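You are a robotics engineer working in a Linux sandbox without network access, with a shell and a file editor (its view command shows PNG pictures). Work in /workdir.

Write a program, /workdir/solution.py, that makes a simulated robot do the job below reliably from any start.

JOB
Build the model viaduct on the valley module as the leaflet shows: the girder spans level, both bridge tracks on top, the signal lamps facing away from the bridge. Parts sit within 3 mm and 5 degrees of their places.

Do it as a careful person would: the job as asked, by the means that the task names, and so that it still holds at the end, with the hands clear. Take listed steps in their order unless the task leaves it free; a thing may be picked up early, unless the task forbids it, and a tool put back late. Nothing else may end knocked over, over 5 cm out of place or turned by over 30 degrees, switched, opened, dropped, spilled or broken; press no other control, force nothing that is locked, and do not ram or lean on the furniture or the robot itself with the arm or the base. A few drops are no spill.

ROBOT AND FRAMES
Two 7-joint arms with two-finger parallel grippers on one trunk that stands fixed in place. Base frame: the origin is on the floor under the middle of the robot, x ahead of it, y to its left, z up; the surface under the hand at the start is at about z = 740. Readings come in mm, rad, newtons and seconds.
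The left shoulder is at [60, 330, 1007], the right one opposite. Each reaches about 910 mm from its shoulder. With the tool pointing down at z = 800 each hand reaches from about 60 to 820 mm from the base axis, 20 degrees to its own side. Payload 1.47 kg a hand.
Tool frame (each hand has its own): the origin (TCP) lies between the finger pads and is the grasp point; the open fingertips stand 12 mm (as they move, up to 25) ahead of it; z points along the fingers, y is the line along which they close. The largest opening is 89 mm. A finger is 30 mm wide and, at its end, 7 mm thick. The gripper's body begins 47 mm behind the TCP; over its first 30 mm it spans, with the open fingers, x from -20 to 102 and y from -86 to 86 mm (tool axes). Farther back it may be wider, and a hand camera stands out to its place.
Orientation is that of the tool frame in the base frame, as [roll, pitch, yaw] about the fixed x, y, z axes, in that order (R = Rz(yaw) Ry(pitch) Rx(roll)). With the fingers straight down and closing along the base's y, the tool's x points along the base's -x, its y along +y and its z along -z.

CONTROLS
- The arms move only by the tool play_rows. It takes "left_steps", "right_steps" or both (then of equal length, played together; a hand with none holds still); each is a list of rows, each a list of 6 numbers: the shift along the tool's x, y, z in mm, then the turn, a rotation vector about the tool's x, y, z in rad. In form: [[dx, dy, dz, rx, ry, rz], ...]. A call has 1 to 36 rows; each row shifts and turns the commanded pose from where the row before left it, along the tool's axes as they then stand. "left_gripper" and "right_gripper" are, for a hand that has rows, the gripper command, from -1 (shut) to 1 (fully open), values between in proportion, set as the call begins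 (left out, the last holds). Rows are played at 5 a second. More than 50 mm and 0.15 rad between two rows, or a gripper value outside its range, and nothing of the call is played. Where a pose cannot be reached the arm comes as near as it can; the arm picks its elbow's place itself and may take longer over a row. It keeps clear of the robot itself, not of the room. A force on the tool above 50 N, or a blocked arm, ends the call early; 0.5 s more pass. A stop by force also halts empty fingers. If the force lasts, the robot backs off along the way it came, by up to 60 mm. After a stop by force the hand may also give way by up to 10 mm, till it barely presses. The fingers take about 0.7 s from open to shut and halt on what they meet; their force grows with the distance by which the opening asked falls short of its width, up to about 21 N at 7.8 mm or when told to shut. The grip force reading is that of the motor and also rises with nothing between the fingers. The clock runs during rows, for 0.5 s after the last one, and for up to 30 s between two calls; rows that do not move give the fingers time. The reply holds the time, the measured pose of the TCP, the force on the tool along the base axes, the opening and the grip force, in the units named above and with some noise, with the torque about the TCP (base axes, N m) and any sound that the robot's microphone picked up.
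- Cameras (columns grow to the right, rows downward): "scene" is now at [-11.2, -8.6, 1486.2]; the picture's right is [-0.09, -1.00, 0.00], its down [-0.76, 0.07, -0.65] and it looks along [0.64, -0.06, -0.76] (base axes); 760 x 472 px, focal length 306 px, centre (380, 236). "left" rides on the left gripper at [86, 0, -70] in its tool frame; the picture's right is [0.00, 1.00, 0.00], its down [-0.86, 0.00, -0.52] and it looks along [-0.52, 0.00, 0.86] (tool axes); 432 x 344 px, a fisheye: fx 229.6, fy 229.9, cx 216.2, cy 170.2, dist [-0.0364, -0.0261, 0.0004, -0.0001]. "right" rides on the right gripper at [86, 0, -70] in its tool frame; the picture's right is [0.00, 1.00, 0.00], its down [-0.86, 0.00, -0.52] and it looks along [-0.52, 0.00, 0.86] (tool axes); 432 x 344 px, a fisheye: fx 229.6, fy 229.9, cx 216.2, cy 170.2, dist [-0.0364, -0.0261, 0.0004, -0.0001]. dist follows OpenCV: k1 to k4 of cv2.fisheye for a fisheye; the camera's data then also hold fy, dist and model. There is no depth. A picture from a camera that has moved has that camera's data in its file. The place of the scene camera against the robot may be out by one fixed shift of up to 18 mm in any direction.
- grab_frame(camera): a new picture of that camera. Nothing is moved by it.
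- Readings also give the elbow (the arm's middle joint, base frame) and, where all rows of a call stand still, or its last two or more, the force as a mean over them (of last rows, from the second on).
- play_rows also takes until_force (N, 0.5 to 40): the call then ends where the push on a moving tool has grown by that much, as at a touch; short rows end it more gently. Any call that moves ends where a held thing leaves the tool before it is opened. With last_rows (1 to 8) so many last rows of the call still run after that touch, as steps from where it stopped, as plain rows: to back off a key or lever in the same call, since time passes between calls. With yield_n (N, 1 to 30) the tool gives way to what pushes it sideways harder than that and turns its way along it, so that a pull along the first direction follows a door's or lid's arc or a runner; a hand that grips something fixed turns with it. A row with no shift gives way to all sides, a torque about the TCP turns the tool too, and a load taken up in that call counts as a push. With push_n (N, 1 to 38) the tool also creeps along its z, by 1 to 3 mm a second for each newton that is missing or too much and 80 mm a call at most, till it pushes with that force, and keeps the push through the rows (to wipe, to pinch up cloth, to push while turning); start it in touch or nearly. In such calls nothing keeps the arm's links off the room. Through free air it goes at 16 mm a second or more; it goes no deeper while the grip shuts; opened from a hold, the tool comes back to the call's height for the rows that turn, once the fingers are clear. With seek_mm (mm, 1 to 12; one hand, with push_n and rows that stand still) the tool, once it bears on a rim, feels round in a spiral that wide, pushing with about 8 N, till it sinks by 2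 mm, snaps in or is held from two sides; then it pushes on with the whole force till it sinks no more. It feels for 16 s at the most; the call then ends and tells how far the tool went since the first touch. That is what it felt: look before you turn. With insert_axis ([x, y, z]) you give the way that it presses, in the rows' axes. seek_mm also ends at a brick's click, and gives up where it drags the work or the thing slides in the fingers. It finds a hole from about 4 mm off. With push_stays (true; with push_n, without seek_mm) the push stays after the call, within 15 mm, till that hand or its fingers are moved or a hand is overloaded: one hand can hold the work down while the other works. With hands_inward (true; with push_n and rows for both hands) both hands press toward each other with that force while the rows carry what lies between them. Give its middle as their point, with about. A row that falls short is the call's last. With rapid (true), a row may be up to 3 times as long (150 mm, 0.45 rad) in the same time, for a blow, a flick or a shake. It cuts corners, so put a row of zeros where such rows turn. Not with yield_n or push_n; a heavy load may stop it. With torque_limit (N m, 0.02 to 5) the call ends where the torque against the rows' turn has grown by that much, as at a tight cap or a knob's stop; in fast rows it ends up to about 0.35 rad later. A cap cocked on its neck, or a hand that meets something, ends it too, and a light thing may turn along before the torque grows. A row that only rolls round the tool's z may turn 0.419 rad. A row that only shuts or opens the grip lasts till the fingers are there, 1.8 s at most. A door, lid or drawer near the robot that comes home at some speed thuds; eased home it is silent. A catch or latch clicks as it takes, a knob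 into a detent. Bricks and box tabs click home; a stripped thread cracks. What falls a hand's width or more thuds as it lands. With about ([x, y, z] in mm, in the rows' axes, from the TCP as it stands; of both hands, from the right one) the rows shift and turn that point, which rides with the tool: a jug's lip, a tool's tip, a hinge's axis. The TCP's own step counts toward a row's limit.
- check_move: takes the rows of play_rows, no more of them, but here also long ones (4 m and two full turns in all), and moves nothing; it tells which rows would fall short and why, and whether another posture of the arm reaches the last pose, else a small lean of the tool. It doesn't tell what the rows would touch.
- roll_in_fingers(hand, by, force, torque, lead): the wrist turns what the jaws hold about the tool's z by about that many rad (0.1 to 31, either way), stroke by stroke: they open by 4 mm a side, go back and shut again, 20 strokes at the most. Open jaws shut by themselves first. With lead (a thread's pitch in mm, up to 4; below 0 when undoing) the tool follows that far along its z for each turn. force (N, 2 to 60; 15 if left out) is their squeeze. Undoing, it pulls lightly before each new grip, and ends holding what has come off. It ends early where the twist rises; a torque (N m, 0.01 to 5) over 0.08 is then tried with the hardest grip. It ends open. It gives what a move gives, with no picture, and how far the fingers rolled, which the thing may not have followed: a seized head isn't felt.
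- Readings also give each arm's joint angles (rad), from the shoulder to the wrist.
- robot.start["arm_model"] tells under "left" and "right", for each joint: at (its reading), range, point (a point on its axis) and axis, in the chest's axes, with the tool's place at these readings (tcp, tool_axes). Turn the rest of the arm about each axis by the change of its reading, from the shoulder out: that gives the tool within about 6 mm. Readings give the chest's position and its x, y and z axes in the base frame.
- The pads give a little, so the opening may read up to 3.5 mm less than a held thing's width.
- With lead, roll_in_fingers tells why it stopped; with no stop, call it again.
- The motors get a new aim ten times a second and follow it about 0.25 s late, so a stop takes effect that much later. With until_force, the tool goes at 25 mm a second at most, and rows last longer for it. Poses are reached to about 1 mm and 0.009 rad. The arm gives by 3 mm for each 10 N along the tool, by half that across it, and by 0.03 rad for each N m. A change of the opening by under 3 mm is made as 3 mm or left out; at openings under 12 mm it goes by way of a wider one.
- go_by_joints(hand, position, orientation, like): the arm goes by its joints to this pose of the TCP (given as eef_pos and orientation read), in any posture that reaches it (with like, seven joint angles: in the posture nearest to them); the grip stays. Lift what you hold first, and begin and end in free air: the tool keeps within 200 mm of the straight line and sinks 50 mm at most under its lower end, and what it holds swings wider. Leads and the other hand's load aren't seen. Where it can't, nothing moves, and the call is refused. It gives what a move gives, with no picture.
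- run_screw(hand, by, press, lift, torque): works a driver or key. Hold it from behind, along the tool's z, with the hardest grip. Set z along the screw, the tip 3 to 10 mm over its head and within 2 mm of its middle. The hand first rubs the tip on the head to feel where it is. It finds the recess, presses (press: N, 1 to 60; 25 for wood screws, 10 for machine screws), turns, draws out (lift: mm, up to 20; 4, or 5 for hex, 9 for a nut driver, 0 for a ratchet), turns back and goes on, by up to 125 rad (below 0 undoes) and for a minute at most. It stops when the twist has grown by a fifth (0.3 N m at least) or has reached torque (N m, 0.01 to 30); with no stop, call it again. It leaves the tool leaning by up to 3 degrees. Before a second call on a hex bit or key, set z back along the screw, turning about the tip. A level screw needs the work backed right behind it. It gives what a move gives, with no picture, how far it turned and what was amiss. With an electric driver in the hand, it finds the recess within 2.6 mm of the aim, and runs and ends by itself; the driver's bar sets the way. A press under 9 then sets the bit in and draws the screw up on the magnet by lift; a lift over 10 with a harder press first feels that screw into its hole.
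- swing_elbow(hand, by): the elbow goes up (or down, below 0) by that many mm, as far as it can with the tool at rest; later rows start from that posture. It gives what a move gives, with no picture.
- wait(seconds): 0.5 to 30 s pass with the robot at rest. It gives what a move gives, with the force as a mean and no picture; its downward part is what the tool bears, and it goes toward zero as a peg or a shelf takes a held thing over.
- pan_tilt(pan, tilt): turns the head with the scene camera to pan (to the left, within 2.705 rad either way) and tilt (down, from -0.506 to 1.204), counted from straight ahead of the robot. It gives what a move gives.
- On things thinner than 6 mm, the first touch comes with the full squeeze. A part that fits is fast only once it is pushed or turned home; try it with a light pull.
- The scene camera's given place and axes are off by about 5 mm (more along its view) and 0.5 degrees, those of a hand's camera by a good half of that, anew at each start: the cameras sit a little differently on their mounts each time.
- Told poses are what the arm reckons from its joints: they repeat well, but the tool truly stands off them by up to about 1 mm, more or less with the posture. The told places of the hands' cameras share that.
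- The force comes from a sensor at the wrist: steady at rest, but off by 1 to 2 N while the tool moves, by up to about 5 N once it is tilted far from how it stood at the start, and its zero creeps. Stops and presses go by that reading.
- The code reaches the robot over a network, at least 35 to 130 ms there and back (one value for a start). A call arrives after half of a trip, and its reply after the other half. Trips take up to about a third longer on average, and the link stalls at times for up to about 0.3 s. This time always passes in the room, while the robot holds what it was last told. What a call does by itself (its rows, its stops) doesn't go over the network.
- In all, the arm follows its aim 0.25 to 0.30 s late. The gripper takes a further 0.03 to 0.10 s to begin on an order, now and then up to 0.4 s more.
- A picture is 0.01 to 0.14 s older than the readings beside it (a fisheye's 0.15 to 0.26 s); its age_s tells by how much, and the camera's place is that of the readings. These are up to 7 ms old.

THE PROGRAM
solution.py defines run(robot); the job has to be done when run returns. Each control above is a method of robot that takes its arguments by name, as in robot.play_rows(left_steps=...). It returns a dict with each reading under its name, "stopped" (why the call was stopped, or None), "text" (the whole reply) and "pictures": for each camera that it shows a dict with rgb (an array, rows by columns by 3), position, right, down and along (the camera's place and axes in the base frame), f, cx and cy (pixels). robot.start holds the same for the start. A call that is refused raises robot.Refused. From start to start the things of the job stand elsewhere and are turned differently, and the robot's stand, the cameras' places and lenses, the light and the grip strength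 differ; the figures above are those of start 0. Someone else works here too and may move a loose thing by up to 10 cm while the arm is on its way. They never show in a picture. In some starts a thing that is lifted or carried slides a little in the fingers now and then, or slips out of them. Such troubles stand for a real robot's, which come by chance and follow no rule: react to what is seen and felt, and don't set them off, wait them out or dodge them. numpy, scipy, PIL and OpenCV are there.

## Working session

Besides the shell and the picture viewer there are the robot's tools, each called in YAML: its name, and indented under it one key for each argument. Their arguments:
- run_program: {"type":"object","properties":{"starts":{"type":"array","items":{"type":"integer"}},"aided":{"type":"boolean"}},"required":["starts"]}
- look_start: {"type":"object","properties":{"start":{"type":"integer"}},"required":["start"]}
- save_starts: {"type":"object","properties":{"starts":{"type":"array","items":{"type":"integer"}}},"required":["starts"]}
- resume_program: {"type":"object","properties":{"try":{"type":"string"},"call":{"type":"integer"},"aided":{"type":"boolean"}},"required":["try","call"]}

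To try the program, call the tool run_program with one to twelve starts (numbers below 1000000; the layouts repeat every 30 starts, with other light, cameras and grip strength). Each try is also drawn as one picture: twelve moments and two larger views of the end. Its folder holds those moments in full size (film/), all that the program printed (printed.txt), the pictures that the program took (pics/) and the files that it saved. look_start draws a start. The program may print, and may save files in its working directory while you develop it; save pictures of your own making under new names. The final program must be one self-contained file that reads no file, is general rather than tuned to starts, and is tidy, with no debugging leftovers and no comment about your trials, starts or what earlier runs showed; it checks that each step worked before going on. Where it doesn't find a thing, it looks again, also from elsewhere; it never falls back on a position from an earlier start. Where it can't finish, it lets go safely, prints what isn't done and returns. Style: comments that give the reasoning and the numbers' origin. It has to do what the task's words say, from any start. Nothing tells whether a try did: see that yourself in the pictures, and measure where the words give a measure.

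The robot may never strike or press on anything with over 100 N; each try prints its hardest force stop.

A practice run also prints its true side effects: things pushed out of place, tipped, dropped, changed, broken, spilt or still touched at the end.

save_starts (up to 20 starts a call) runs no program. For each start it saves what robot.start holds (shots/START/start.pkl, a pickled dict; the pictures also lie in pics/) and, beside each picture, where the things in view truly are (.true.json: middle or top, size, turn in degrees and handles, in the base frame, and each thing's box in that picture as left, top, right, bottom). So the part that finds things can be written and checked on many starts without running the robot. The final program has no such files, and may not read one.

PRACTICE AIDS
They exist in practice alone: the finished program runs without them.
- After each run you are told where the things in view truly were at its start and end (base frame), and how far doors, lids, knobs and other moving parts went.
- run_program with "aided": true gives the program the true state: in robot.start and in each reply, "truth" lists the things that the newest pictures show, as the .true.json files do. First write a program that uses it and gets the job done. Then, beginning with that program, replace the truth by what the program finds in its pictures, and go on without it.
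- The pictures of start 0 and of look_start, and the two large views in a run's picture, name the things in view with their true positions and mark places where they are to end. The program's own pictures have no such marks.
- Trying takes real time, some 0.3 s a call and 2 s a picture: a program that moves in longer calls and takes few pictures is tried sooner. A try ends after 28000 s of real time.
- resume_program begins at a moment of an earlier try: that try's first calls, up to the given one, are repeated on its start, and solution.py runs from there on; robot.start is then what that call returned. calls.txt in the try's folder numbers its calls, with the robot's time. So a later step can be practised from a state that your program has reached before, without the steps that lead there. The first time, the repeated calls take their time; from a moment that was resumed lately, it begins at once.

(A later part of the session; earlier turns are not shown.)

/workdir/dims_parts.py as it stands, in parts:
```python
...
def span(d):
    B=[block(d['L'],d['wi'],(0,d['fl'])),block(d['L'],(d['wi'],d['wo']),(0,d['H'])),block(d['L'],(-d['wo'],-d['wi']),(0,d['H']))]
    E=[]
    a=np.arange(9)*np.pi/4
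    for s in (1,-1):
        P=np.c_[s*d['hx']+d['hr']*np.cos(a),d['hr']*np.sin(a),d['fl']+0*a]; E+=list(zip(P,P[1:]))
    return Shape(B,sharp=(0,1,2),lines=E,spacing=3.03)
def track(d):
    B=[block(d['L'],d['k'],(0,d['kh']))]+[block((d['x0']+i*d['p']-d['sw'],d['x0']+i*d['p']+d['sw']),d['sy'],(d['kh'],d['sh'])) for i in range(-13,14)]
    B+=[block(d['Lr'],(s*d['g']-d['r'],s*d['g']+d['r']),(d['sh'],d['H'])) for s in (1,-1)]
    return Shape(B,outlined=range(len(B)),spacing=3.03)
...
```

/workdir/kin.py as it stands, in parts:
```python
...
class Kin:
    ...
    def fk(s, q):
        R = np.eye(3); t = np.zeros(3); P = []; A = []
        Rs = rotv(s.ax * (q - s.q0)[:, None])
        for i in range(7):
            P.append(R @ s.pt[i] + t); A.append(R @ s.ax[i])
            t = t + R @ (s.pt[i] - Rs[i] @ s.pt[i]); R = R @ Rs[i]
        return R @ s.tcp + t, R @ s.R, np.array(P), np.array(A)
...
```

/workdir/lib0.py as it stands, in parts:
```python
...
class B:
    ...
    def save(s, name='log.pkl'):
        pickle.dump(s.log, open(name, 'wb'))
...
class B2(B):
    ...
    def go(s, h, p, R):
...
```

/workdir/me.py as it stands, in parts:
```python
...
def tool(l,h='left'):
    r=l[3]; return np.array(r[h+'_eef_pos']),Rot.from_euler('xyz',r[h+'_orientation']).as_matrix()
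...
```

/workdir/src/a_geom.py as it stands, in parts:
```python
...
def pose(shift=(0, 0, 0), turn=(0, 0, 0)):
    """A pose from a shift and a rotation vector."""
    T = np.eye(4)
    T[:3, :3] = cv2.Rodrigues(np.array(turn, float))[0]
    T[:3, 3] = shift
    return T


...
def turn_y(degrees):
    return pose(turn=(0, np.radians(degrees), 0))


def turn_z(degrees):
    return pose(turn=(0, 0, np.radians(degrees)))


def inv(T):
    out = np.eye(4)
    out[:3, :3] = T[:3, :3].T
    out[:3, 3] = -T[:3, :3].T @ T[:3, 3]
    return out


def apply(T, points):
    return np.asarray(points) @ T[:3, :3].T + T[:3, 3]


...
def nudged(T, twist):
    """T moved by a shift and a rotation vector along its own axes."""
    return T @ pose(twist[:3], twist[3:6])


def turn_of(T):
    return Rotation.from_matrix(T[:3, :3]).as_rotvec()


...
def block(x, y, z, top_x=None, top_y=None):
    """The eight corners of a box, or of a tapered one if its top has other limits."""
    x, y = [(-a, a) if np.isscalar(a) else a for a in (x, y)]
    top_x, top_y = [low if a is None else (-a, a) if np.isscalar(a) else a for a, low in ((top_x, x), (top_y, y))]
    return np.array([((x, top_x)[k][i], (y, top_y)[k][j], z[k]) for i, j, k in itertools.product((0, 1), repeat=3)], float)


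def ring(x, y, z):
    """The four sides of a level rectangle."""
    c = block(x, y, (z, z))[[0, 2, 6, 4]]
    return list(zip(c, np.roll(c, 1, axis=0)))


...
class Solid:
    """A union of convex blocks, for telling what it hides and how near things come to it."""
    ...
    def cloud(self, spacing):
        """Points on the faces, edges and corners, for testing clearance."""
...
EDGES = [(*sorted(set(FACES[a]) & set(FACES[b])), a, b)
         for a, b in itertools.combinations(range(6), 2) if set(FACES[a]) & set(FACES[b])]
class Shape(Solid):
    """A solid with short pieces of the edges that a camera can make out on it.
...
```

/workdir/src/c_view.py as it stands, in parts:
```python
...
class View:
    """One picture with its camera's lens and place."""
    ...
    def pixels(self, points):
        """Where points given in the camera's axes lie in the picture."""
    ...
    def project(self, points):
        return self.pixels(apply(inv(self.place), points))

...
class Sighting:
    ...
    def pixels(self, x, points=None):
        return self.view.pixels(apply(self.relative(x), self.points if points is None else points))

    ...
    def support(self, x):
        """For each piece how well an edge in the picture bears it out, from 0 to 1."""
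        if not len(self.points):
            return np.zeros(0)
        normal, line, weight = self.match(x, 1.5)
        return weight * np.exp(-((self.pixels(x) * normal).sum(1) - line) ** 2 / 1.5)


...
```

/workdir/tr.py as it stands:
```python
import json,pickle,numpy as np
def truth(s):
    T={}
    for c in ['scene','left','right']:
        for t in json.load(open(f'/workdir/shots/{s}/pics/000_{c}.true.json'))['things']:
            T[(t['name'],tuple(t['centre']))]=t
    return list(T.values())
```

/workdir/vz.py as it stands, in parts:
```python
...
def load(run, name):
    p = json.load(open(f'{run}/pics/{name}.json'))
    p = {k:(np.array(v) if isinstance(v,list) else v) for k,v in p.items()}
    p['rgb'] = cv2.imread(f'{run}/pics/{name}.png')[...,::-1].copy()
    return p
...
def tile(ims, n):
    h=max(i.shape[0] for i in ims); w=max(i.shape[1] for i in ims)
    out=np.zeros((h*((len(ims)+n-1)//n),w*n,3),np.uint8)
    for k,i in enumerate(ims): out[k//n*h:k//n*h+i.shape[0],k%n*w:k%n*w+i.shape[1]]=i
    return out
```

View /workdir/start0/pics/000_scene.png

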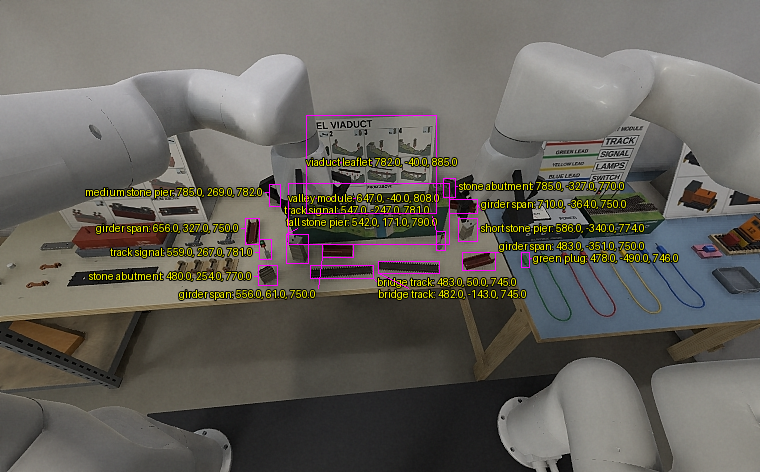

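```bash
cd /workdir; python3 -c "
import tr,json
for t in tr.truth(0): print({k:t[k] for k in t if k!='box'})
"; ls runs/006_start0 runs/007_start0; ls v | head -50; cat solution.py | head -80
```

```text
{'name': 'short stone pier', 'centre': [586.0, -340.0, 774.0], 'size': [24.0, 38.0, 68.0], 'yaw': 27.0, 'tilt': 0, 'foot_top_z': [740.0, 808.0]}
{'name': 'tall stone pier', 'centre': [542.0, 171.0, 790.0], 'size': [24.0, 38.0, 100.0], 'yaw': 159.0, 'tilt': 0, 'foot_top_z': [740.0, 840.0]}
{'name': 'medium stone pier', 'centre': [785.0, 269.0, 782.0], 'size': [24.0, 38.0, 84.0], 'yaw': -19.0, 'tilt': 0, 'foot_top_z': [740.0, 824.0]}
{'name': 'stone abutment', 'centre': [480.0, 254.0, 770.0], 'size': [24.0, 38.0, 60.0], 'yaw': -146.0, 'tilt': 0, 'foot_top_z': [740.0, 800.0]}
{'name': 'bridge track', 'centre': [483.0, 50.0, 745.0], 'size': [176.0, 31.0, 10.0], 'yaw': -90.0, 'tilt': 0, 'foot_top_z': [740.0, 749.0]}
{'name': 'track signal', 'centre': [559.0, 267.0, 781.0], 'size': [16.0, 14.0, 82.0], 'yaw': -159.0, 'tilt': 0, 'foot_top_z': [740.0, 822.0]}
{'name': 'stone abutment', 'centre': [785.0, -327.0, 770.0], 'size': [24.0, 38.0, 60.0], 'yaw': -30.0, 'tilt': 0, 'foot_top_z': [740.0, 800.0]}
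{'name': 'bridge track', 'centre': [482.0, -143.0, 745.0], 'size': [176.0, 31.0, 10.0], 'yaw': -99.0, 'tilt': 0, 'foot_top_z': [740.0, 749.0]}
{'name': 'track signal', 'centre': [547.0, -247.0, 781.0], 'size': [16.0, 14.0, 82.0], 'yaw': -145.0, 'tilt': 0, 'foot_top_z': [740.0, 822.0]}
{'name': 'girder span', 'centre': [656.0, 327.0, 750.0], 'size': [87.0, 28.0, 20.0], 'yaw': -176.0, 'tilt': 0, 'foot_top_z': [740.0, 760.0]}
{'name': 'girder span', 'centre': [556.0, 61.0, 750.0], 'size': [87.0, 28.0, 20.0], 'yaw': -97.0, 'tilt': 0, 'foot_top_z': [740.0, 760.0]}
{'name': 'girder span', 'centre': [483.0, -351.0, 750.0], 'size': [87.0, 28.0, 20.0], 'yaw': -78.0, 'tilt': 0, 'foot_top_z': [740.0, 760.0]}
{'name': 'girder span', 'centre': [710.0, -364.0, 750.0], 'size': [87.0, 28.0, 20.0], 'yaw': 70.0, 'tilt': 0, 'foot_top_z': [740.0, 760.0]}
{'name': 'valley module', 'centre': [647.0, -40.0, 808.0], 'size': [456.0, 100.0, 136.0], 'yaw': -90.0, 'tilt': 0, 'foot_top_z': [740.0, 876.0]}
{'name': 'viaduct leaflet', 'centre': [782.0, -40.0, 885.0], 'size': [420.0, 136.0, 290.0], 'yaw': -90.0, 'tilt': 0, 'foot_top_z': [740.0, 1030.0]}
{'name': 'green plug', 'centre': [478.0, -490.0, 746.0], 'size': [13.0, 13.0, 51.0], 'yaw': -90.0, 'tilt': 90, 'foot_top_z': [740.0, 753.0]}
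runs/006_start0:
calls.txt
film
film.png
log.pkl
pics
printed.txt
solution.py

runs/007_start0:
calls.txt
film
film.png
log.pkl
pics
printed.txt
solution.py
a.png
b.png
c.png
import numpy as np, pickle
from scipy.spatial.transform import Rotation as Rot
DOWN = np.diag([-1.0, 1.0, -1.0])
def Rz(a): return Rot.from_euler('z', a, degrees=True).as_matrix()
def Ry(a): return Rot.from_euler('y', a, degrees=True).as_matrix()
def Rx(a): return Rot.from_euler('x', a, degrees=True).as_matrix()
class B:
    def __init__(s, robot):
        s.r = robot; s.last = robot.start; s.log = []
    def pose(s, h):
        return np.array(s.last[h+'_eef_pos'], float), Rot.from_euler('xyz', s.last[h+'_orientation']).as_matrix()
    def rows(s, h, p1, R1, step=45, turn=0.14):
        p0, R0 = s.pose(h)
        rv = Rot.from_matrix(R0.T @ R1).as_rotvec()
        n = int(max(1, np.ceil(np.linalg.norm(p1-p0)/step), np.ceil(np.linalg.norm(rv)/turn)))
        out = []
        for i in range(n):
            Ri = R0 @ Rot.from_rotvec(rv*i/n).as_matrix()
            out.append([*(Ri.T @ (p1-p0)/n), *(rv/n)])
        return [[float(x) for x in r] for r in out]
    def move(s, h, p, R, grip=None, step=45, **k):
        rows = s.rows(h, np.array(p, float), R, step)
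        if grip is not None: k[h+'_gripper'] = grip
        for i in range(0, len(rows), 36):
            s.last = s.r.play_rows(**{h+'_steps': rows[i:i+36]}, **k)
        q, Q = s.pose(h)
        if s.last['stopped'] or np.linalg.norm(q-p)>3: print('move', h, np.round(p, 1), 'err', np.round(q-p, 1), np.round(Rot.from_matrix(Q@R.T).as_rotvec(), 3), s.last['stopped'], s.last[h+'_joint angles'])
        return s.last
    def shot(s, cam, tag=''):
        r = s.r.grab_frame(camera=cam)
        s.log.append((tag, cam, r, s.last))
        return r
    def save(s, name='log.pkl'):
        pickle.dump(s.log, open(name, 'wb'))
def rotv(v): return Rot.from_rotvec(v).as_matrix()
class Kin:
    def __init__(s, start, hand):
        m = start['arm_model'][hand]
        C = np.array(start['chest axes']).T; c = np.array(start['chest position'])
        s.q0 = np.array(m['at']); s.lim = np.array(m['range'])
        s.pt = np.array(m['point']) @ C.T + c; s.ax = np.array(m['axis']) @ C.T
        s.ax /= np.linalg.norm(s.ax, axis=1)[:, None]
        s.tcp = C @ m['tcp'] + c; s.R = Rot.from_matrix(C @ np.array(m['tool_axes']).T).as_matrix()
    def fk(s, q):
        R = np.eye(3); t = np.zeros(3); P = []; A = []
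        Rs = rotv(s.ax * (q - s.q0)[:, None])
        for i in range(7):
            P.append(R @ s.pt[i] + t); A.append(R @ s.ax[i])
            t = t + R @ (s.pt[i] - Rs[i] @ s.pt[i]); R = R @ Rs[i]
        return R @ s.tcp + t, R @ s.R, np.array(P), np.array(A)
    def ik(s, p, R, q, j3=0.0):
        q = np.array(q, float); q[2] = j3; free = [0, 1, 3, 4, 5, 6]
        for it in range(60):
            t, Q, P, A = s.fk(q)
            e = np.r_[(p - t) / 300, Rot.from_matrix(R @ Q.T).as_rotvec()]
            if np.abs(e).max() < 1e-4: return q
            J = np.r_[np.cross(A, t - P).T / 300, A.T][:, free]
            d = np.linalg.solve(J.T @ J + 1e-4 * np.eye(6), J.T @ e)
            q[free] += d * min(1, 0.4 / np.abs(d).max())
        return None
CAM = np.array([86., 0, -70]); AL = np.array([-0.5166, 0, 0.8562])
class B2(B):
    def __init__(s, robot):
        super().__init__(robot); s.K = {h: Kin(robot.start, h) for h in ('left', 'right')}
    def solve(s, h, p, R):
        for j3 in (0, -0.4, 0.4, -0.8, .8):
            q = s.K[h].ik(np.array(p, float), R, [0.5, 0.2, 0, 1.9, 0, 1.3, 0.3], j3)
            if q is None: continue
            q[6] = (q[6] + np.pi) % (2*np.pi) - np.pi
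            if np.all(q > s.K[h].lim[:, 0] + 0.05) and np.all(q < s.K[h].lim[:, 1] - 0.05): return q
    def go(s, h, p, R):
        q = s.solve(h, p, R)
        if q is None: print('no ik', h, np.round(p)); return False
        t0 = s.last['clock']
        try: s.last = s.r.go_by_joints(hand=h, position=[float(x) for x in p], orientation=Rot.from_matrix(R).as_euler('xyz').tolist(), like=q.tolist())
        except s.r.Refused as e: print('refused', h, np.round(p), e); return False
        a, Q = s.pose(h)
        if s.last['stopped']: print('go', h, np.round(p), s.last['stopped'])
        return True
    def snap(s, cam, tag):
```

```bash
cd /workdir; python3 - <<'E'
import pickle,vz,numpy as np
L=pickle.load(open('runs/006_start0/log.pkl','rb'))
for i,l in enumerate(L): print(i,l[0],l[1],np.round(l[3].get(l[1]+'_eef_pos',[0])),end=' | ')
ims=[vz.big(L[i][2]['pictures'][L[i][1]],1.5) for i in (1,3,5,10)]
vz.save('a',vz.tile(ims,2))
E
```

```text
0 mod 0 left [600. 160. 960.] | 1 mod 0 left [650. 160. 910.] | 2 mod 0 left [660. 110. 905.] | 3 mod 0 left [659.  30. 870.] | 4 mod 0 left [661. -40. 859.] | 5 mod 0 left [599. -40. 959.] | 6 mod 45 left [640.  20. 920.] | 7 mod 45 left [641. 160. 919.] | 8 mod 90 left [640. 190. 916.] | 9 mod 90 left [640. 110. 910.] | 10 mod 90 left [641.  51. 879.] | 11 mod 90 left [639. -10. 870.] | 12 mod 135 left [540.  79. 930.] | 13 mod 180 left [500. 131. 930.] | 14 mod 180 left [500. -10. 930.] | 15 mod 225 left [540.  20. 929.] | 16 mod 270 left [640. -10. 880.] | 17 mod 270 left [639.  60. 900.] | 18 mod 270 left [639. 150. 915.] | 19 fing 89 left [ 480.  110. 1000.] | 20 fing 70 left [ 480.  110. 1000.] | 21 fing 55 left [ 480.  110. 1000.] | 22 fing 45 left [ 480.  110. 1000.] | 23 fing 38 left [ 480.  110. 1000.] | 24 fing 28 left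 [ 480.  110. 1000.] | 25 fing 20 left [ 480.  110. 1000.] | 26 fing 14 left [ 480.  110. 1000.] | 27 fing 0 left [ 480.  110. 1000.] | 28 mod 0 right [ 599. -240.  960.] | 29 mod 0 right [ 650. -240.  910.] | 30 mod 0 right [ 660. -190.  905.] | 31 mod 0 right [ 660. -111.  870.] | 32 mod 0 right [660. -40. 859.] | 33 mod 0 right [600. -40. 960.] | 34 mod 45 right [ 640. -100.  920.] | 35 mod 45 right [ 640. -239.  920.] | 36 mod 90 right [ 640. -270.  916.] | 37 mod 90 right [ 640. -190.  910.] | 38 mod 90 right [ 640. -131.  880.] | 39 mod 90 right [640. -70. 870.] | 40 mod 135 right [ 541. -159.  931.] | 41 mod 180 right [ 499. -210.  930.] | 42 mod 180 right [501. -70. 931.] | 43 mod 225 right [ 540. -101.  930.] | 44 mod 270 right [640. -71. 881.] | 45 mod 270 right [ 640. -139.  900.] | 46 mod 270 right [ 640. -230.  915.] | 47 fing 89 right [ 480. -190. 1000.] | 48 fing 70 right [ 480. -190. 1000.] | 49 fing 55 right [ 480. -190. 1000.] | 50 fing 45 right [ 480. -190. 1000.] | 51 fing 38 right [ 480. -190. 1000.] | 52 fing 28 right [ 480. -190. 1000.] | 53 fing 20 right [ 480. -190. 1000.] | 54 fing 14 right [ 480. -190. 1000.] | 55 fing 0 right [ 480. -190. 1000.] | 56 all scene [0] | 
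```

View /workdir/v/a.png

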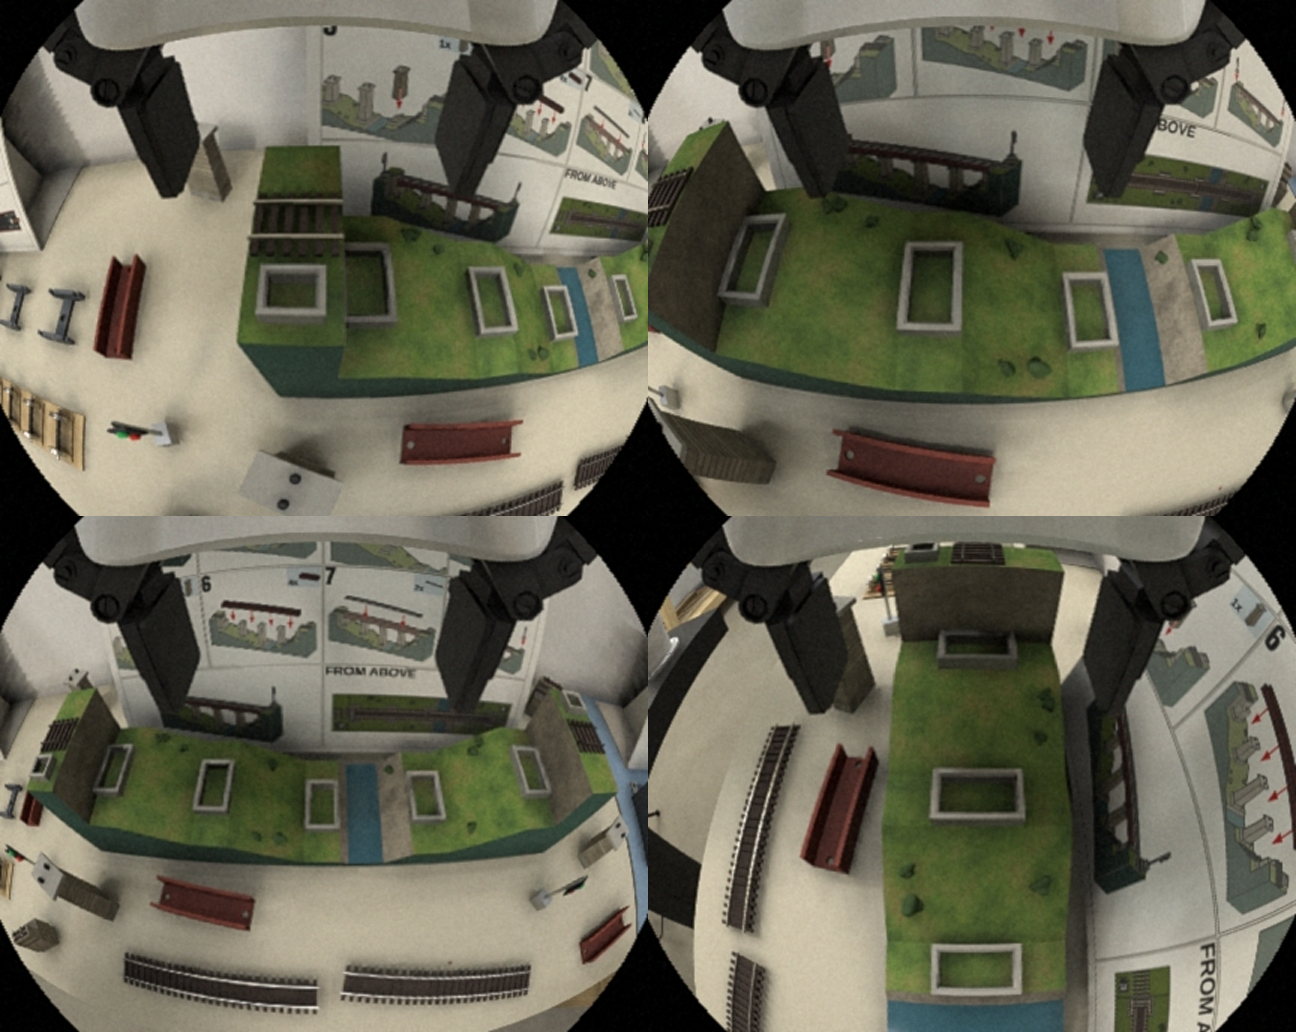

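```bash
cd /workdir; python3 - <<'E'
import pickle,numpy as np
from kin import *
np.set_printoptions(precision=2,suppress=True,linewidth=150)
s=pickle.load(open('shots/0/start.pkl','rb'))
print(s.keys())
for h in ('left','right'):
    k=Kin(s,h); print(k.lim.T)
    p,R,P,A=k.fk(np.zeros(7)); print(p,R,P,A,sep='\n')
for n in range(0,30,3):
    s=pickle.load(open(f'shots/{n}/start.pkl','rb')); print(n,s['left_eef_pos'],s['right_eef_pos'],s['chest position'],s['head pan, tilt'],s['left_joint angles'])
E
cat runs/007_start0/calls.txt | head -30
```

```text
dict_keys(['stopped', 'text', 'clock', 'left_eef_pos', 'left_orientation', 'left_wrist_force', 'left_moment', 'left_width', 'left_gripper_force', 'left_joint angles', 'left_elbow', 'right_eef_pos', 'right_orientation', 'right_wrist_force', 'right_moment', 'right_width', 'right_gripper_force', 'right_joint angles', 'right_elbow', 'chest position', 'chest axes', 'head pan, tilt', 'pictures', 'arm_model'])
[[-3.05 -2.02 -3.05 -0.05 -3.05 -1.66 -3.05]
 [ 3.05  2.06  3.05  3.16  3.05  3.11  3.05]]
[ -41.    330.15 1889.49]
[[-1. -0.  0.]
 [ 0. -1.  0.]
 [ 0.  0.  1.]]
[[  60.13  330.08 1007.2 ]
 [  60.13  330.08 1007.2 ]
 [  60.09  330.02 1300.17]
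 [ 112.56  330.07 1300.23]
 [  35.1   330.11 1642.73]
 [  35.1   330.11 1642.73]
 [ -40.97  330.15 1739.69]]
[[ 0.  0. -1.]
 [ 0.  1.  0.]
 [ 0. -0. -1.]
 [ 0.  1. -0.]
 [-0. -0. -1.]
 [ 0.  1. -0.]
 [-0. -0. -1.]]
[[-3.05 -2.02 -3.05 -0.05 -3.05 -1.66 -3.05]
 [ 3.05  2.06  3.05  3.16  3.05  3.11  3.05]]
[ -41.02 -329.99 1889.55]
[[-1. -0.  0.]
 [ 0. -1.  0.]
 [ 0.  0.  1.]]
[[  59.87 -329.92 1007.2 ]
 [  59.87 -329.92 1007.2 ]
 [  59.88 -329.92 1300.17]
 [ 112.41 -329.93 1300.22]
 [  34.95 -329.89 1642.73]
 [  34.95 -329.89 1642.73]
 [ -41.02 -329.93 1739.75]]
[[ 0.  0.  1.]
 [ 0.  1.  0.]
 [ 0.  0.  1.]
 [ 0.  1. -0.]
 [ 0.  0.  1.]
 [ 0.  1. -0.]
 [ 0.  0.  1.]]
0 [454.5, 85.4, 1032.8] [384.8, -256.6, 1063.4] [0.0, 0.1, 1007.2] [-0.094, 0.867] [0.503, -0.051, 0.051, 1.908, 0.002, 1.285, -2.592]
3 [384.3, 78.5, 1054.7] [381.8, -262.0, 1090.5] [0.1, -0.0, 1007.0] [0.026, 0.89] [0.695, -0.236, -0.031, 2.037, -0.007, 1.339, -2.473]
6 [491.9, 93.5, 1052.5] [387.1, -253.0, 1054.0] [0.1, 0.1, 1007.0] [-0.182, 0.902] [0.281, 0.044, 0.225, 1.745, -0.01, 1.354, -2.634]
9 [442.8, 134.3, 1027.2] [396.3, -238.8, 1060.6] [0.0, 0.1, 1007.0] [-0.283, 0.925] [0.909, -0.18, -0.403, 2.044, -0.073, 1.264, -2.608]
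12 [382.9, 84.6, 1109.9] [400.3, -233.0, 1088.5] [-0.0, -0.0, 1007.1] [-0.04, 0.881] [0.735, -0.239, -0.073, 1.881, -0.017, 1.496, -2.475]
15 [370.4, 125.1, 1103.1] [410.1, -213.8, 1083.4] [0.1, -0.1, 1007.1] [-0.003, 0.88] [1.059, -0.382, -0.375, 1.998, -0.136, 1.504, -2.424]
18 [462.0, 25.6, 1108.3] [387.2, -253.5, 1120.7] [-0.0, 0.1, 1006.8] [-0.183, 0.888] [0.457, 0.105, 0.206, 1.513, -0.023, 1.524, -2.477]
21 [381.4, 89.4, 1068.4] [383.3, -258.8, 1064.6] [-0.0, 0.2, 1007.1] [0.045, 0.895] [0.867, -0.269, -0.194, 2.023, -0.052, 1.382, -2.45]
24 [443.2, 133.6, 1041.6] [365.0, -284.3, 1081.1] [-0.1, -0.2, 1007.0] [-0.164, 0.929] [1.286, -0.23, -0.731, 2.004, -0.157, 1.312, -2.532]
27 [378.5, 100.4, 1065.6] [373.7, -272.8, 1102.8] [-0.1, 0.2, 1007.1] [-0.024, 0.866] [0.887, -0.3, -0.222, 2.056, -0.068, 1.381, -2.459]
1 2.2 s go_by_joints
2 5.8 s go_by_joints
3 7.2 s go_by_joints
4 8.6 s play_rows
5 9.7 s wait
6 9.8 s grab_frame
7 10.6 s go_by_joints
8 12.2 s play_rows
9 13.3 s wait
10 13.4 s grab_frame
11 14.3 s go_by_joints
12 16.1 s play_rows
13 17.2 s wait
14 17.3 s grab_frame
15 18.1 s go_by_joints
16 19.7 s play_rows
17 20.8 s wait
18 20.9 s grab_frame
19 22.9 s play_rows
20 24.1 s go_by_joints
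21 25.2 s wait
22 25.3 s grab_frame
23 26.6 s go_by_joints
24 29.3 s go_by_joints
25 31.2 s play_rows
26 32.3 s wait
27 32.4 s grab_frame
28 34.0 s play_rows
29 35.1 s go_by_joints
30 36.2 s wait
```

```bash
cd /workdir; python3 - <<'E'
import tr,numpy as np,cv2,vz
ims=[]
for s in range(30):
    T=tr.truth(s); m=[t for t in T if t['name']=='valley module'][0]['centre']
    im=np.full((230,470,3),255,np.uint8)
    def px(p): return (int(235-(p[1]-m[1])/2),int(115-(p[0]-m[0])/2))
    for t in T:
        if 'size' not in t or 'yaw' not in t or 'plug' in t['name'] or 'leaflet' in t['name']: continue
        a=np.radians(t['yaw']); u=np.array([np.cos(a),np.sin(a)]); v=np.array([-u[1],u[0]]); c=np.array(t['centre'][:2])
        P=[px(c+u*i*t['size'][0]/2+v*j*t['size'][1]/2) for i,j in((1,1),(1,-1),(-1,-1),(-1,1))]
        col={'girder span':(200,0,0),'bridge track':(0,0,0),'track signal':(0,200,0),'stone abutment':(200,140,0),'valley module':(150,220,150)}.get(t['name'],(0,0,255))
        cv2.fillPoly(im,[np.array(P)],col)
        if 'pier' in t['name']: cv2.putText(im,t['name'][0],px(c+[0,-18]),0,.45,(0,0,255))
    cv2.putText(im,f'{s} {m[0]:.0f},{m[1]:.0f}',(180,20),0,.5,(0,0,0)); cv2.rectangle(im,(0,0),(469,229),(100,100,100))
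    ims.append(im)
vz.save('a',vz.tile(ims,4))
E
```

```text
Traceback (most recent call last):
  File "<stdin>", line 4, in <module>
IndexError: list index out of range
```

View /workdir/v/a.png

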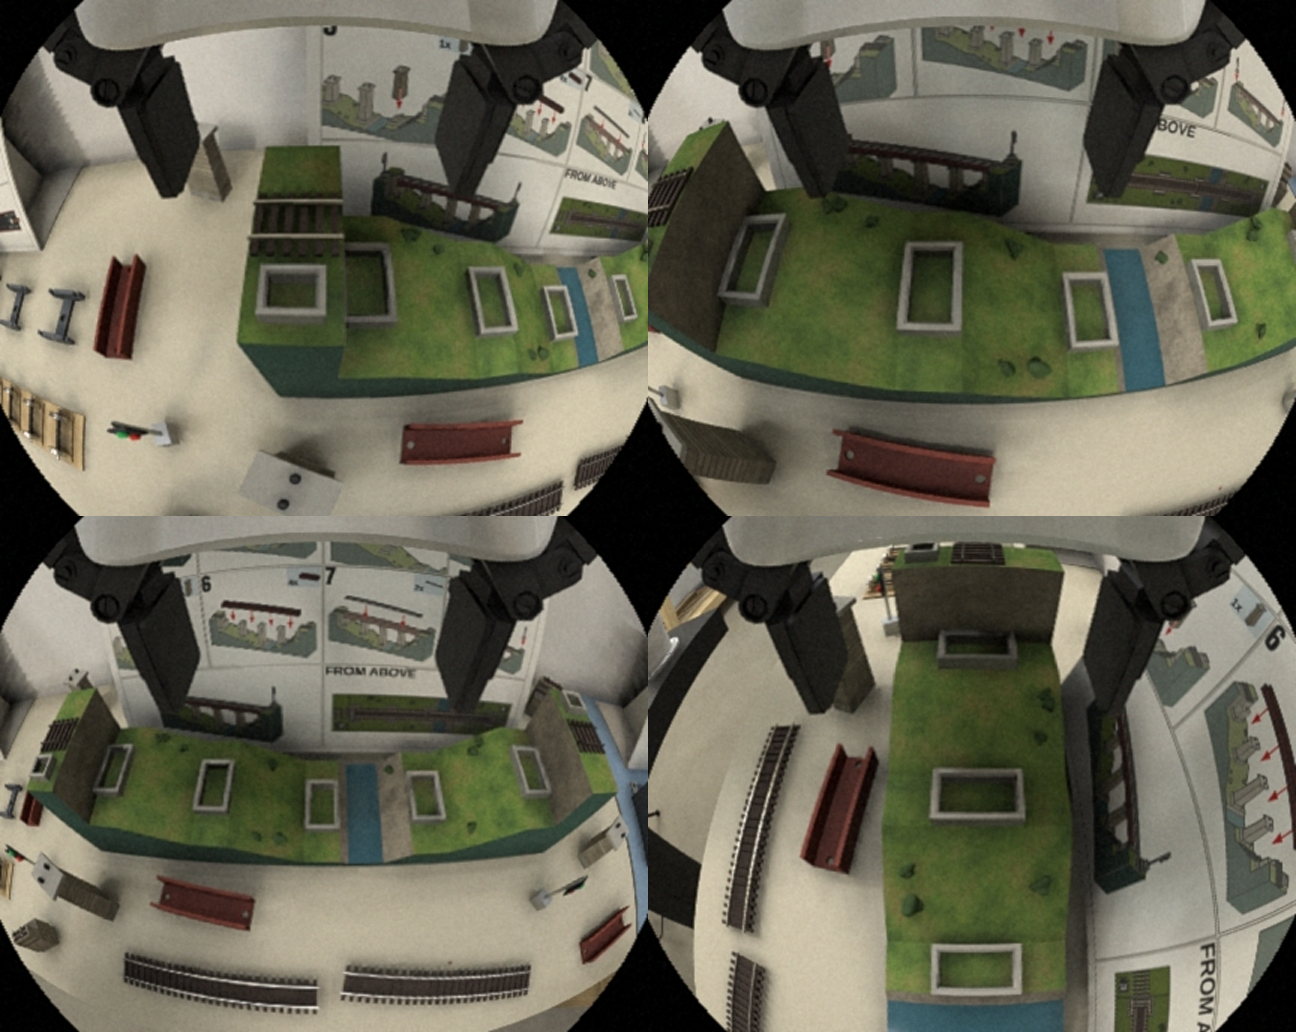

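```bash
cd /workdir; cat > lay.py <<'E'
import tr,numpy as np,cv2,vz
def module_at(s):
    T=tr.truth(s)
    m=[t for t in T if t['name']=='valley module']
    if m: return np.array(m[0]['centre'][:2])
    return np.array([t for t in T if t['name']=='viaduct leaflet'][0]['centre'][:2])-(135,0)
if __name__=='__main__':
  ims=[]
  for s in range(30):
    T=tr.truth(s); m=module_at(s); n=0
    im=np.full((230,470,3),255,np.uint8)
    def px(p): return (int(235-(p[1]-m[1])/2),int(115-(p[0]-m[0])/2))
    for t in T:
        if 'size' not in t or 'yaw' not in t or 'plug' in t['name'] or 'leaflet' in t['name']: continue
        a=np.radians(t['yaw']); u=np.array([np.cos(a),np.sin(a)]); v=np.array([-u[1],u[0]]); c=np.array(t['centre'][:2])
        P=[px(c+u*i*t['size'][0]/2+v*j*t['size'][1]/2) for i,j in((1,1),(1,-1),(-1,-1),(-1,1))]
        col={'girder span':(200,0,0),'bridge track':(0,0,0),'track signal':(0,200,0),'stone abutment':(200,140,0),'valley module':(150,220,150)}.get(t['name'],(0,0,255))
        cv2.fillPoly(im,[np.array(P)],col); n+=t['name'] in('girder span','bridge track','track signal','stone abutment') or 'pier' in t['name']
        if 'pier' in t['name']: cv2.putText(im,t['name'][0],px(c+[0,-18]),0,.45,(0,0,255))
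    cv2.putText(im,f'{s} {m[0]:.0f},{m[1]:.0f} n={n}',(160,20),0,.5,(0,0,0)); cv2.rectangle(im,(0,0),(469,229),(100,100,100))
    ims.append(im)
  vz.save('a',vz.tile(ims,4))
E
python3 lay.py
```

```text
Traceback (most recent call last):
  File "/workdir/lay.py", line 10, in <module>
    T=tr.truth(s); m=module_at(s); n=0
                     ~~~~~~~~~^^^
  File "/workdir/lay.py", line 6, in module_at
    return np.array([t for t in T if t['name']=='viaduct leaflet'][0]['centre'][:2])-(135,0)
                    ~~~~~~~~~~~~~~~~~~~~~~~~~~~~~~~~~~~~~~~~~~~~~~^^^
IndexError: list index out of range
```

View /workdir/v/a.png

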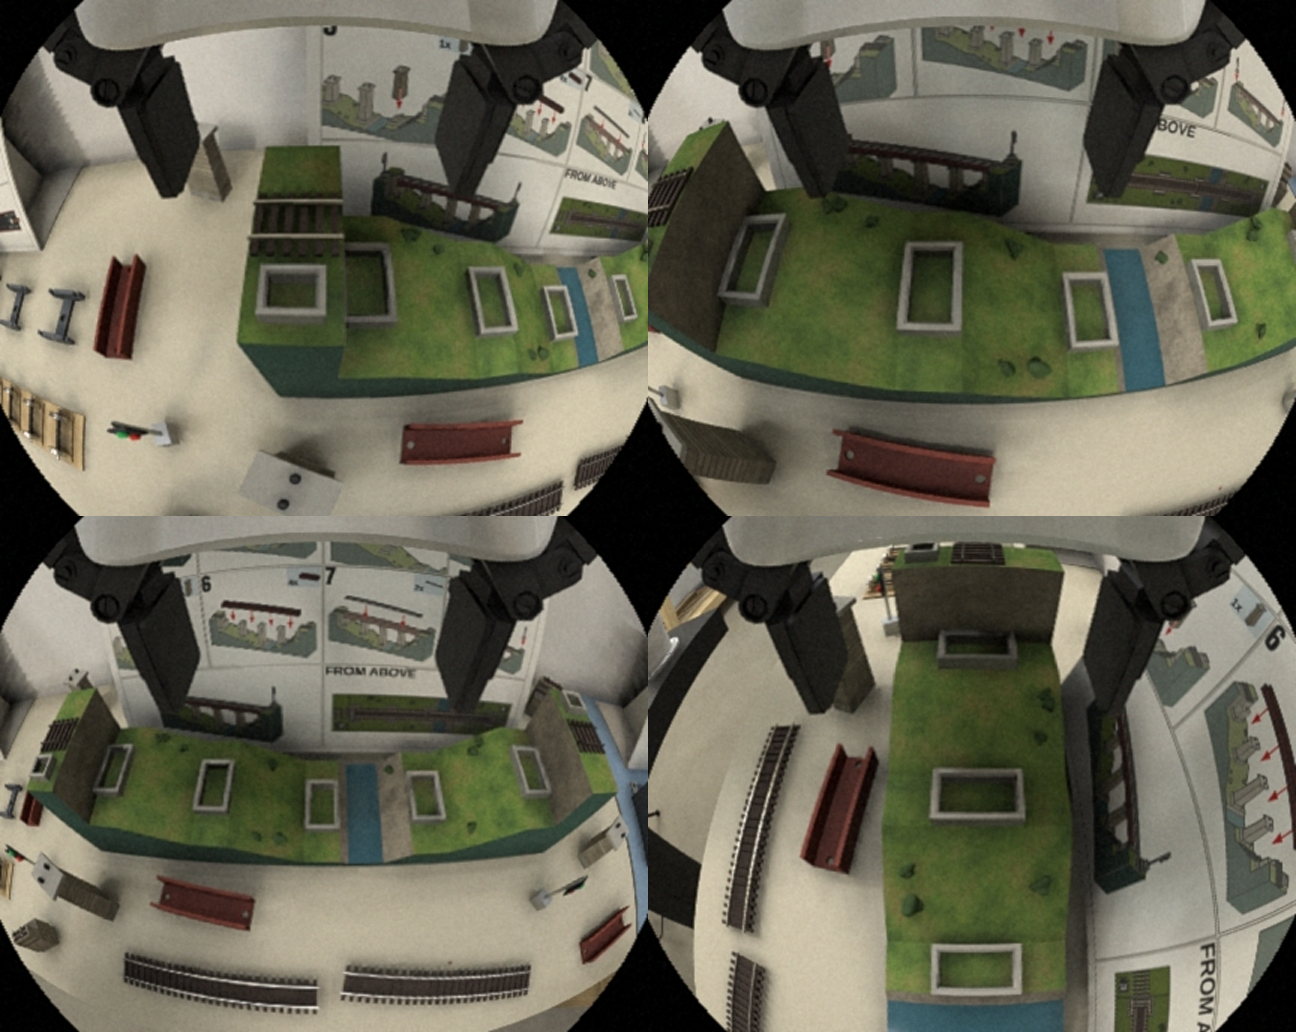

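```bash
cd /workdir; cat > src/b_shapes.py <<'E'


# ---------------------------------------------------------------- the kit, the bench and the gripper
# All sizes were measured in hand camera pictures. A part's frame lies in the middle of its
# underside with z up; its x runs along the bridge once it is built in.

TABLE = 740.0


def mirrored(blocks):
    """The blocks and their images across y = 0."""
    return [*blocks, *(b[[2, 3, 0, 1, 6, 7, 4, 5]] * (1, -1, 1) for b in blocks)]


def pin(x, z):
    return block((x - 1.8, x + 1.8), 1.8, (z, z + 5.5))


def pier_shape(height):
    """A foot, a tapered shaft and a cap with two pins, one for each span."""
    cap = height - 6
    return Shape([block(10, 19, (0, 10)), block(10, 19, (10, cap - 4), 8, 16), block(12, 19, (cap - 4, cap)),
                  pin(-6.4, cap), pin(6.4, cap)], sharp=(0, 1, 2), outlined=(3, 4))


def abutment_shape():
    """A foot and a body with one pin; its back wall, at +x, carries a stub of track."""
    return Shape([block(10, 19, (0, 10)), block(12, 19, (10, 36)), block((0.7, 12), 19, (36, 55.7)),
                  pin(-6.3, 36), block((2.5, 11), 15.4, (55.7, 58.5))], sharp=(0, 1, 2), outlined=(3,), spacing=3.0)


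def span_shape():
    """A trough between two girders, with a hole at each end of its floor."""
    around = np.linspace(0, 2 * np.pi, 7)
    rims = [np.c_[x + 2.6 * np.cos(around), 2.6 * np.sin(around), np.full(7, 3.0)] for x in (-37.4, 37.4)]
    return Shape([block(43.3, 10.9, (0, 3)), *mirrored([block(43.3, (10.9, 14), (0, 20))])], sharp=(0, 1, 2),
                 lines=[pair for rim in rims for pair in zip(rim, rim[1:])], spacing=3.0)


def track_shape():
    """A keel that drops between the girders, 27 sleepers and two rails."""
    sleepers = [block((x - 1.5, x + 1.5), 15.4, (4.7, 7.3)) for x in 6.52 * np.arange(-13, 14)]
    blocks = [block(87.9, 9.9, (0, 4.7)), *sleepers, *mirrored([block(87.9, (8.1, 9.4), (7.3, 9.8))])]
    return Shape(blocks, outlined=range(len(blocks)), spacing=5.0)


def signal_shape():
    """A base, a mast and a flat head whose lamps face +x."""
    return Shape([block(8, 6, (0, 17)), block(1.3, 1.3, (17, 82)), block((2.5, 4), 7, (50, 78))],
                 sharp=(0,), outlined=(1, 2), spacing=3.0)


# The module's frame: x away from the robot, y along the bridge to the left, z up from the table.
GROUND = ((228, 128), (191, 128), (191, 72), (160.5, 72), (103.5, 46), (73, 46), (15.5, 14), (-14, 14),
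          (-20, 8.5), (-52, 8.5), (-73, 30), (-103.5, 30), (-160.5, 72), (-191, 72), (-191, 128), (-228, 128))
STONE_SOCKETS = ((0, 176, 72), (0, 88, 46), (0, 0, 14), (0, -88, 30), (0, -176, 72))
SIGNAL_SOCKETS = ((-33, 209, 128), (33, -209, 128))


def module_shape():
    blocks, lines = [], ring(50, 228, 0)
    for (y0, z0), (y1, z1) in zip(GROUND, GROUND[1:]):
        lines += [((x, y0, z0), (x, y1, z1)) for x in (-50, 50)]
        if y0 != y1:
            blocks.append(block(50, (y1, y0), (0, z0)))
            blocks[-1][[1, 5], 2] = z1
    lines += [((-50, y, 128), (50, y, 128)) for y in (-228, -191, 191, 228)]
    lines += [((x, y, 0), (x, y, 128)) for x in (-50, 50) for y in (-228, 228)]
    # Each socket is a rim: its outer and inner half sizes, its height and that of its inner edge.
    for sockets, outer, inner, top, lip in ((STONE_SOCKETS, (23.6, 14.6), (19.5, 10.4), 9, 7.8),
                                            (SIGNAL_SOCKETS, (9.5, 11.5), (6.4, 8.4), 8, 7.3)):
        walls = [*mirrored([block(outer[0], (inner[1], outer[1]), (0, lip))]),
                 block((inner[0], outer[0]), outer[1], (0, lip)), block((-outer[0], -inner[0]), outer[1], (0, lip))]
        for at in sockets:
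            blocks += [wall + at for wall in walls]
            lines += [(a + at, b + at) for a, b in ring(*outer, 0) + ring(*outer, top) + ring(*inner, lip)]
    return Shape(blocks, lines=lines)


MODULE = module_shape()

# What stands round the module on the bench, in the module's frame: the wall, the leaflet on its
# leaning stand, and the other kits to the left and the right with their own leaflets.
BENCH = [block((208, 400), 900, (0, 900)), block((62, 210), 213, (0, 293), top_x=(156, 210)),
         block((-145, -80), (396, 900), (0, 30)), block((-215, 45), (425, 900), (0, 30)),
         block((-215, 210), (600, 900), (0, 100)), block((80, 210), (525, 900), (0, 320)),
         block((-215, 210), (-900, -440), (0, 25)), block((-105, 210), (-900, -440), (0, 100)),
         block((55, 210), (-900, -445), (0, 320))]
TABLE_TOP = ((-215, 208), (-400, 440))


class Kind:
    """A kind of part.

    `faces` lists the ways to grip it: the turn of the closing line from the part's y, the width
    there, the height and the x where the pads should bear, and how low the fingertips go.
    `sink` is how far it enters its seat. `turns` are the turns about z that leave it the same.
    """

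    def __init__(self, name, shape, faces, sink, turns=(0, 180)):
        self.name, self.shape, self.faces, self.sink, self.turns = name, shape, faces, sink, turns
        corners = shape.blocks.reshape(-1, 3)
        self.low, self.high = corners.min(0), corners.max(0)
        self.middle = (self.low + self.high) / 2
        self.hull = Solid([block(*zip(self.low, self.high))])
        self.cloud = self.hull.cloud(5.0)


def pier_kind(name, height):
    # Only the cap has parallel sides; with the tips 15 mm under it, it lies in the pads' middle.
    return Kind(name, pier_shape(height), [(0, 38, height - 8, 0, height - 25), (90, 24, height - 8, 0, height - 25)], 9)


SHORT, MEDIUM, TALL = pier_kind('short pier', 68), pier_kind('medium pier', 84), pier_kind('tall pier', 100)
# The bank stands 3 mm behind an abutment, so the 30 mm wide pads sit toward its front.
ABUTMENT = Kind('abutment', abutment_shape(), [(0, 38, 30, -4, 16), (0, 38, 30, -8, 16), (90, 24, 26, 0, 14)], 9, (0,))
SPAN = Kind('girder span', span_shape(), [(0, 28, 12, x, 2.5) for x in (0, -10, 10)], 6)
TRACK = Kind('bridge track', track_shape(), [(0, 30.8, 6, 0, 1.5)], 4.7)
SIGNAL = Kind('signal', signal_shape(), [(0, 14, 64, 3, 48)], 8, (0,))

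# The leaflet's steps in their order: what goes where in the module's frame, and how it is turned.
STEPS = [(ABUTMENT, STONE_SOCKETS[0], 90), (ABUTMENT, STONE_SOCKETS[4], -90),
         (SHORT, STONE_SOCKETS[1], 90), (TALL, STONE_SOCKETS[2], 90), (MEDIUM, STONE_SOCKETS[3], 90),
         *[(SPAN, (0, y, 108), 90) for y in (132, 44, -44, -132)],
         (TRACK, (0, 88.2, 123.3), 90), (TRACK, (0, -88.2, 123.3), 90),
         (SIGNAL, SIGNAL_SOCKETS[0], 90), (SIGNAL, SIGNAL_SOCKETS[1], -90)]

# The tool pointing straight down with its camera on the robot's side, and that camera on the tool.
DOWN = turn_y(180)
MOUNT = pose((86, 0, -70)) @ turn_y(-31.1) @ turn_z(90)


def fingertip(opening):
    """How far the fingertips stand ahead of the TCP: they swing on links 55 mm long."""
    return np.sqrt(55 ** 2 - (opening / 2 - 9) ** 2) - 30


@functools.lru_cache(None)
def gripper(opening):
    """The hand as a solid in the tool's frame."""
    y, tip = opening / 2, fingertip(opening)
    knuckle, knuckle_z = np.interp(opening, (0, 30, 60, 89), (54, 66, 77, 86)), np.interp(opening, (30, 89), (-47, -68))
    finger = [block(15, (y, y + 7), (tip - 42, tip)),
              block(9, (y, y + 12.5), (tip - 36, tip - 13)),
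              block(12, (y + 4, y + 35), (tip - 60, tip - 36), top_y=(y + 4, y + 14)),
              block(16, (5, knuckle), (knuckle_z - 1, tip - 58), top_y=(y, y + 36)),
              block(16, (5, knuckle), (-95, knuckle_z))]
    return Solid([*mirrored(finger),
                  block(38, 45, (-155, -47), 21, 53),                           # the palm
                  block((-55, -20), 19, (-120, -80)),                           # its plug
                  block(52, 52, (-290, -155))])                                 # the wrist


CAMERA_BOX = Solid([block((73, 113), 14, (-103, -64)), block((30, 100), 14, (-128, -95))])


@functools.lru_cache(None)
def gripper_cloud(opening):
    """Points all over the hand: close on the fingers, sparse farther up."""
    hand = gripper(opening)
    near, far = hand.cloud(3.0), hand.cloud(9.0)
    return np.concatenate([near[near[:, 2] > -25], far[far[:, 2] <= -25], CAMERA_BOX.cloud(7.0)])
E
sed -i '1s/.*/import functools\nimport itertools/' src/a_geom.py
cat > dev.py <<'E'
import glob,pickle,vz,time
for _f in sorted(glob.glob('/workdir/src/[a-y]_*.py')): exec(compile(open(_f).read(),_f,'exec'))
np.set_printoptions(precision=2,suppress=True,linewidth=160)
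def wire(im,v,solid,T,s,col=(0,255,0)):
    for b in solid.blocks:
        for i,j,_,_ in EDGES:
            P=apply(T,b[i]+np.outer(np.linspace(0,1,12),b[j]-b[i])); C=apply(inv(v.place),P)
            if C[:,2].min()<5: continue
            cv2.polylines(im,[((v.project(P)+.5)*s*16).astype(np.int32)],False,col,1,cv2.LINE_AA,4)
def canvas(v,s=2): return cv2.resize(v.rgb.astype(np.uint8),None,fx=s,fy=s,interpolation=cv2.INTER_CUBIC)
def dots(im,g,x,s):
    if len(g.points):
        for p,q in zip(g.pixels(x),g.support(x)): cv2.circle(im,tuple(((p+.5)*s*16).astype(int)),18,(int(255*(1-q)),int(255*q),0),-1,cv2.LINE_AA,4)
E
python3 - <<'E'
exec(open('/workdir/dev.py').read())
print(turn_of(MOUNT), [len(gripper_cloud(w)) for w in (20,50)], [(k.name,len(k.shape.points),len(k.cloud)) for k in (SHORT,ABUTMENT,SPAN,TRACK,SIGNAL)],len(MODULE.points))
L=pickle.load(open('runs/006_start0/log.pkl','rb')); x0=pickle.load(open('cal0.pkl','rb'))
ims=[]
for i in (19,21,23,26):
    l=L[i]; v=View(l[2]['pictures']['left']); v.place=nudged(v.told,x0[:6]); im=canvas(v,1.6)
    wire(im,v,gripper(l[3]['left_width']),v.told@inv(MOUNT),1.6); ims.append(im[::-1,::-1][:330])
    T=pose(l[3]['left_eef_pos'],Rotation.from_euler('xyz',l[3]['left_orientation']).as_rotvec()); print(turn_of(inv(T@MOUNT)@v.told)*1000)
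vz.save('a',vz.tile(ims,2))
E
```

```text
[-0.43 -0.43  1.53] [4202, 4216] [('short pier', 170, 560), ('abutment', 213, 500), ('girder span', 274, 504), ('bridge track', 1002, 764), ('signal', 212, 306)] 1458
[-1.18  0.2   0.95]
[-1.18  0.2   0.95]
[-1.13  0.15  0.95]
[-1.09  0.2   0.95]
```

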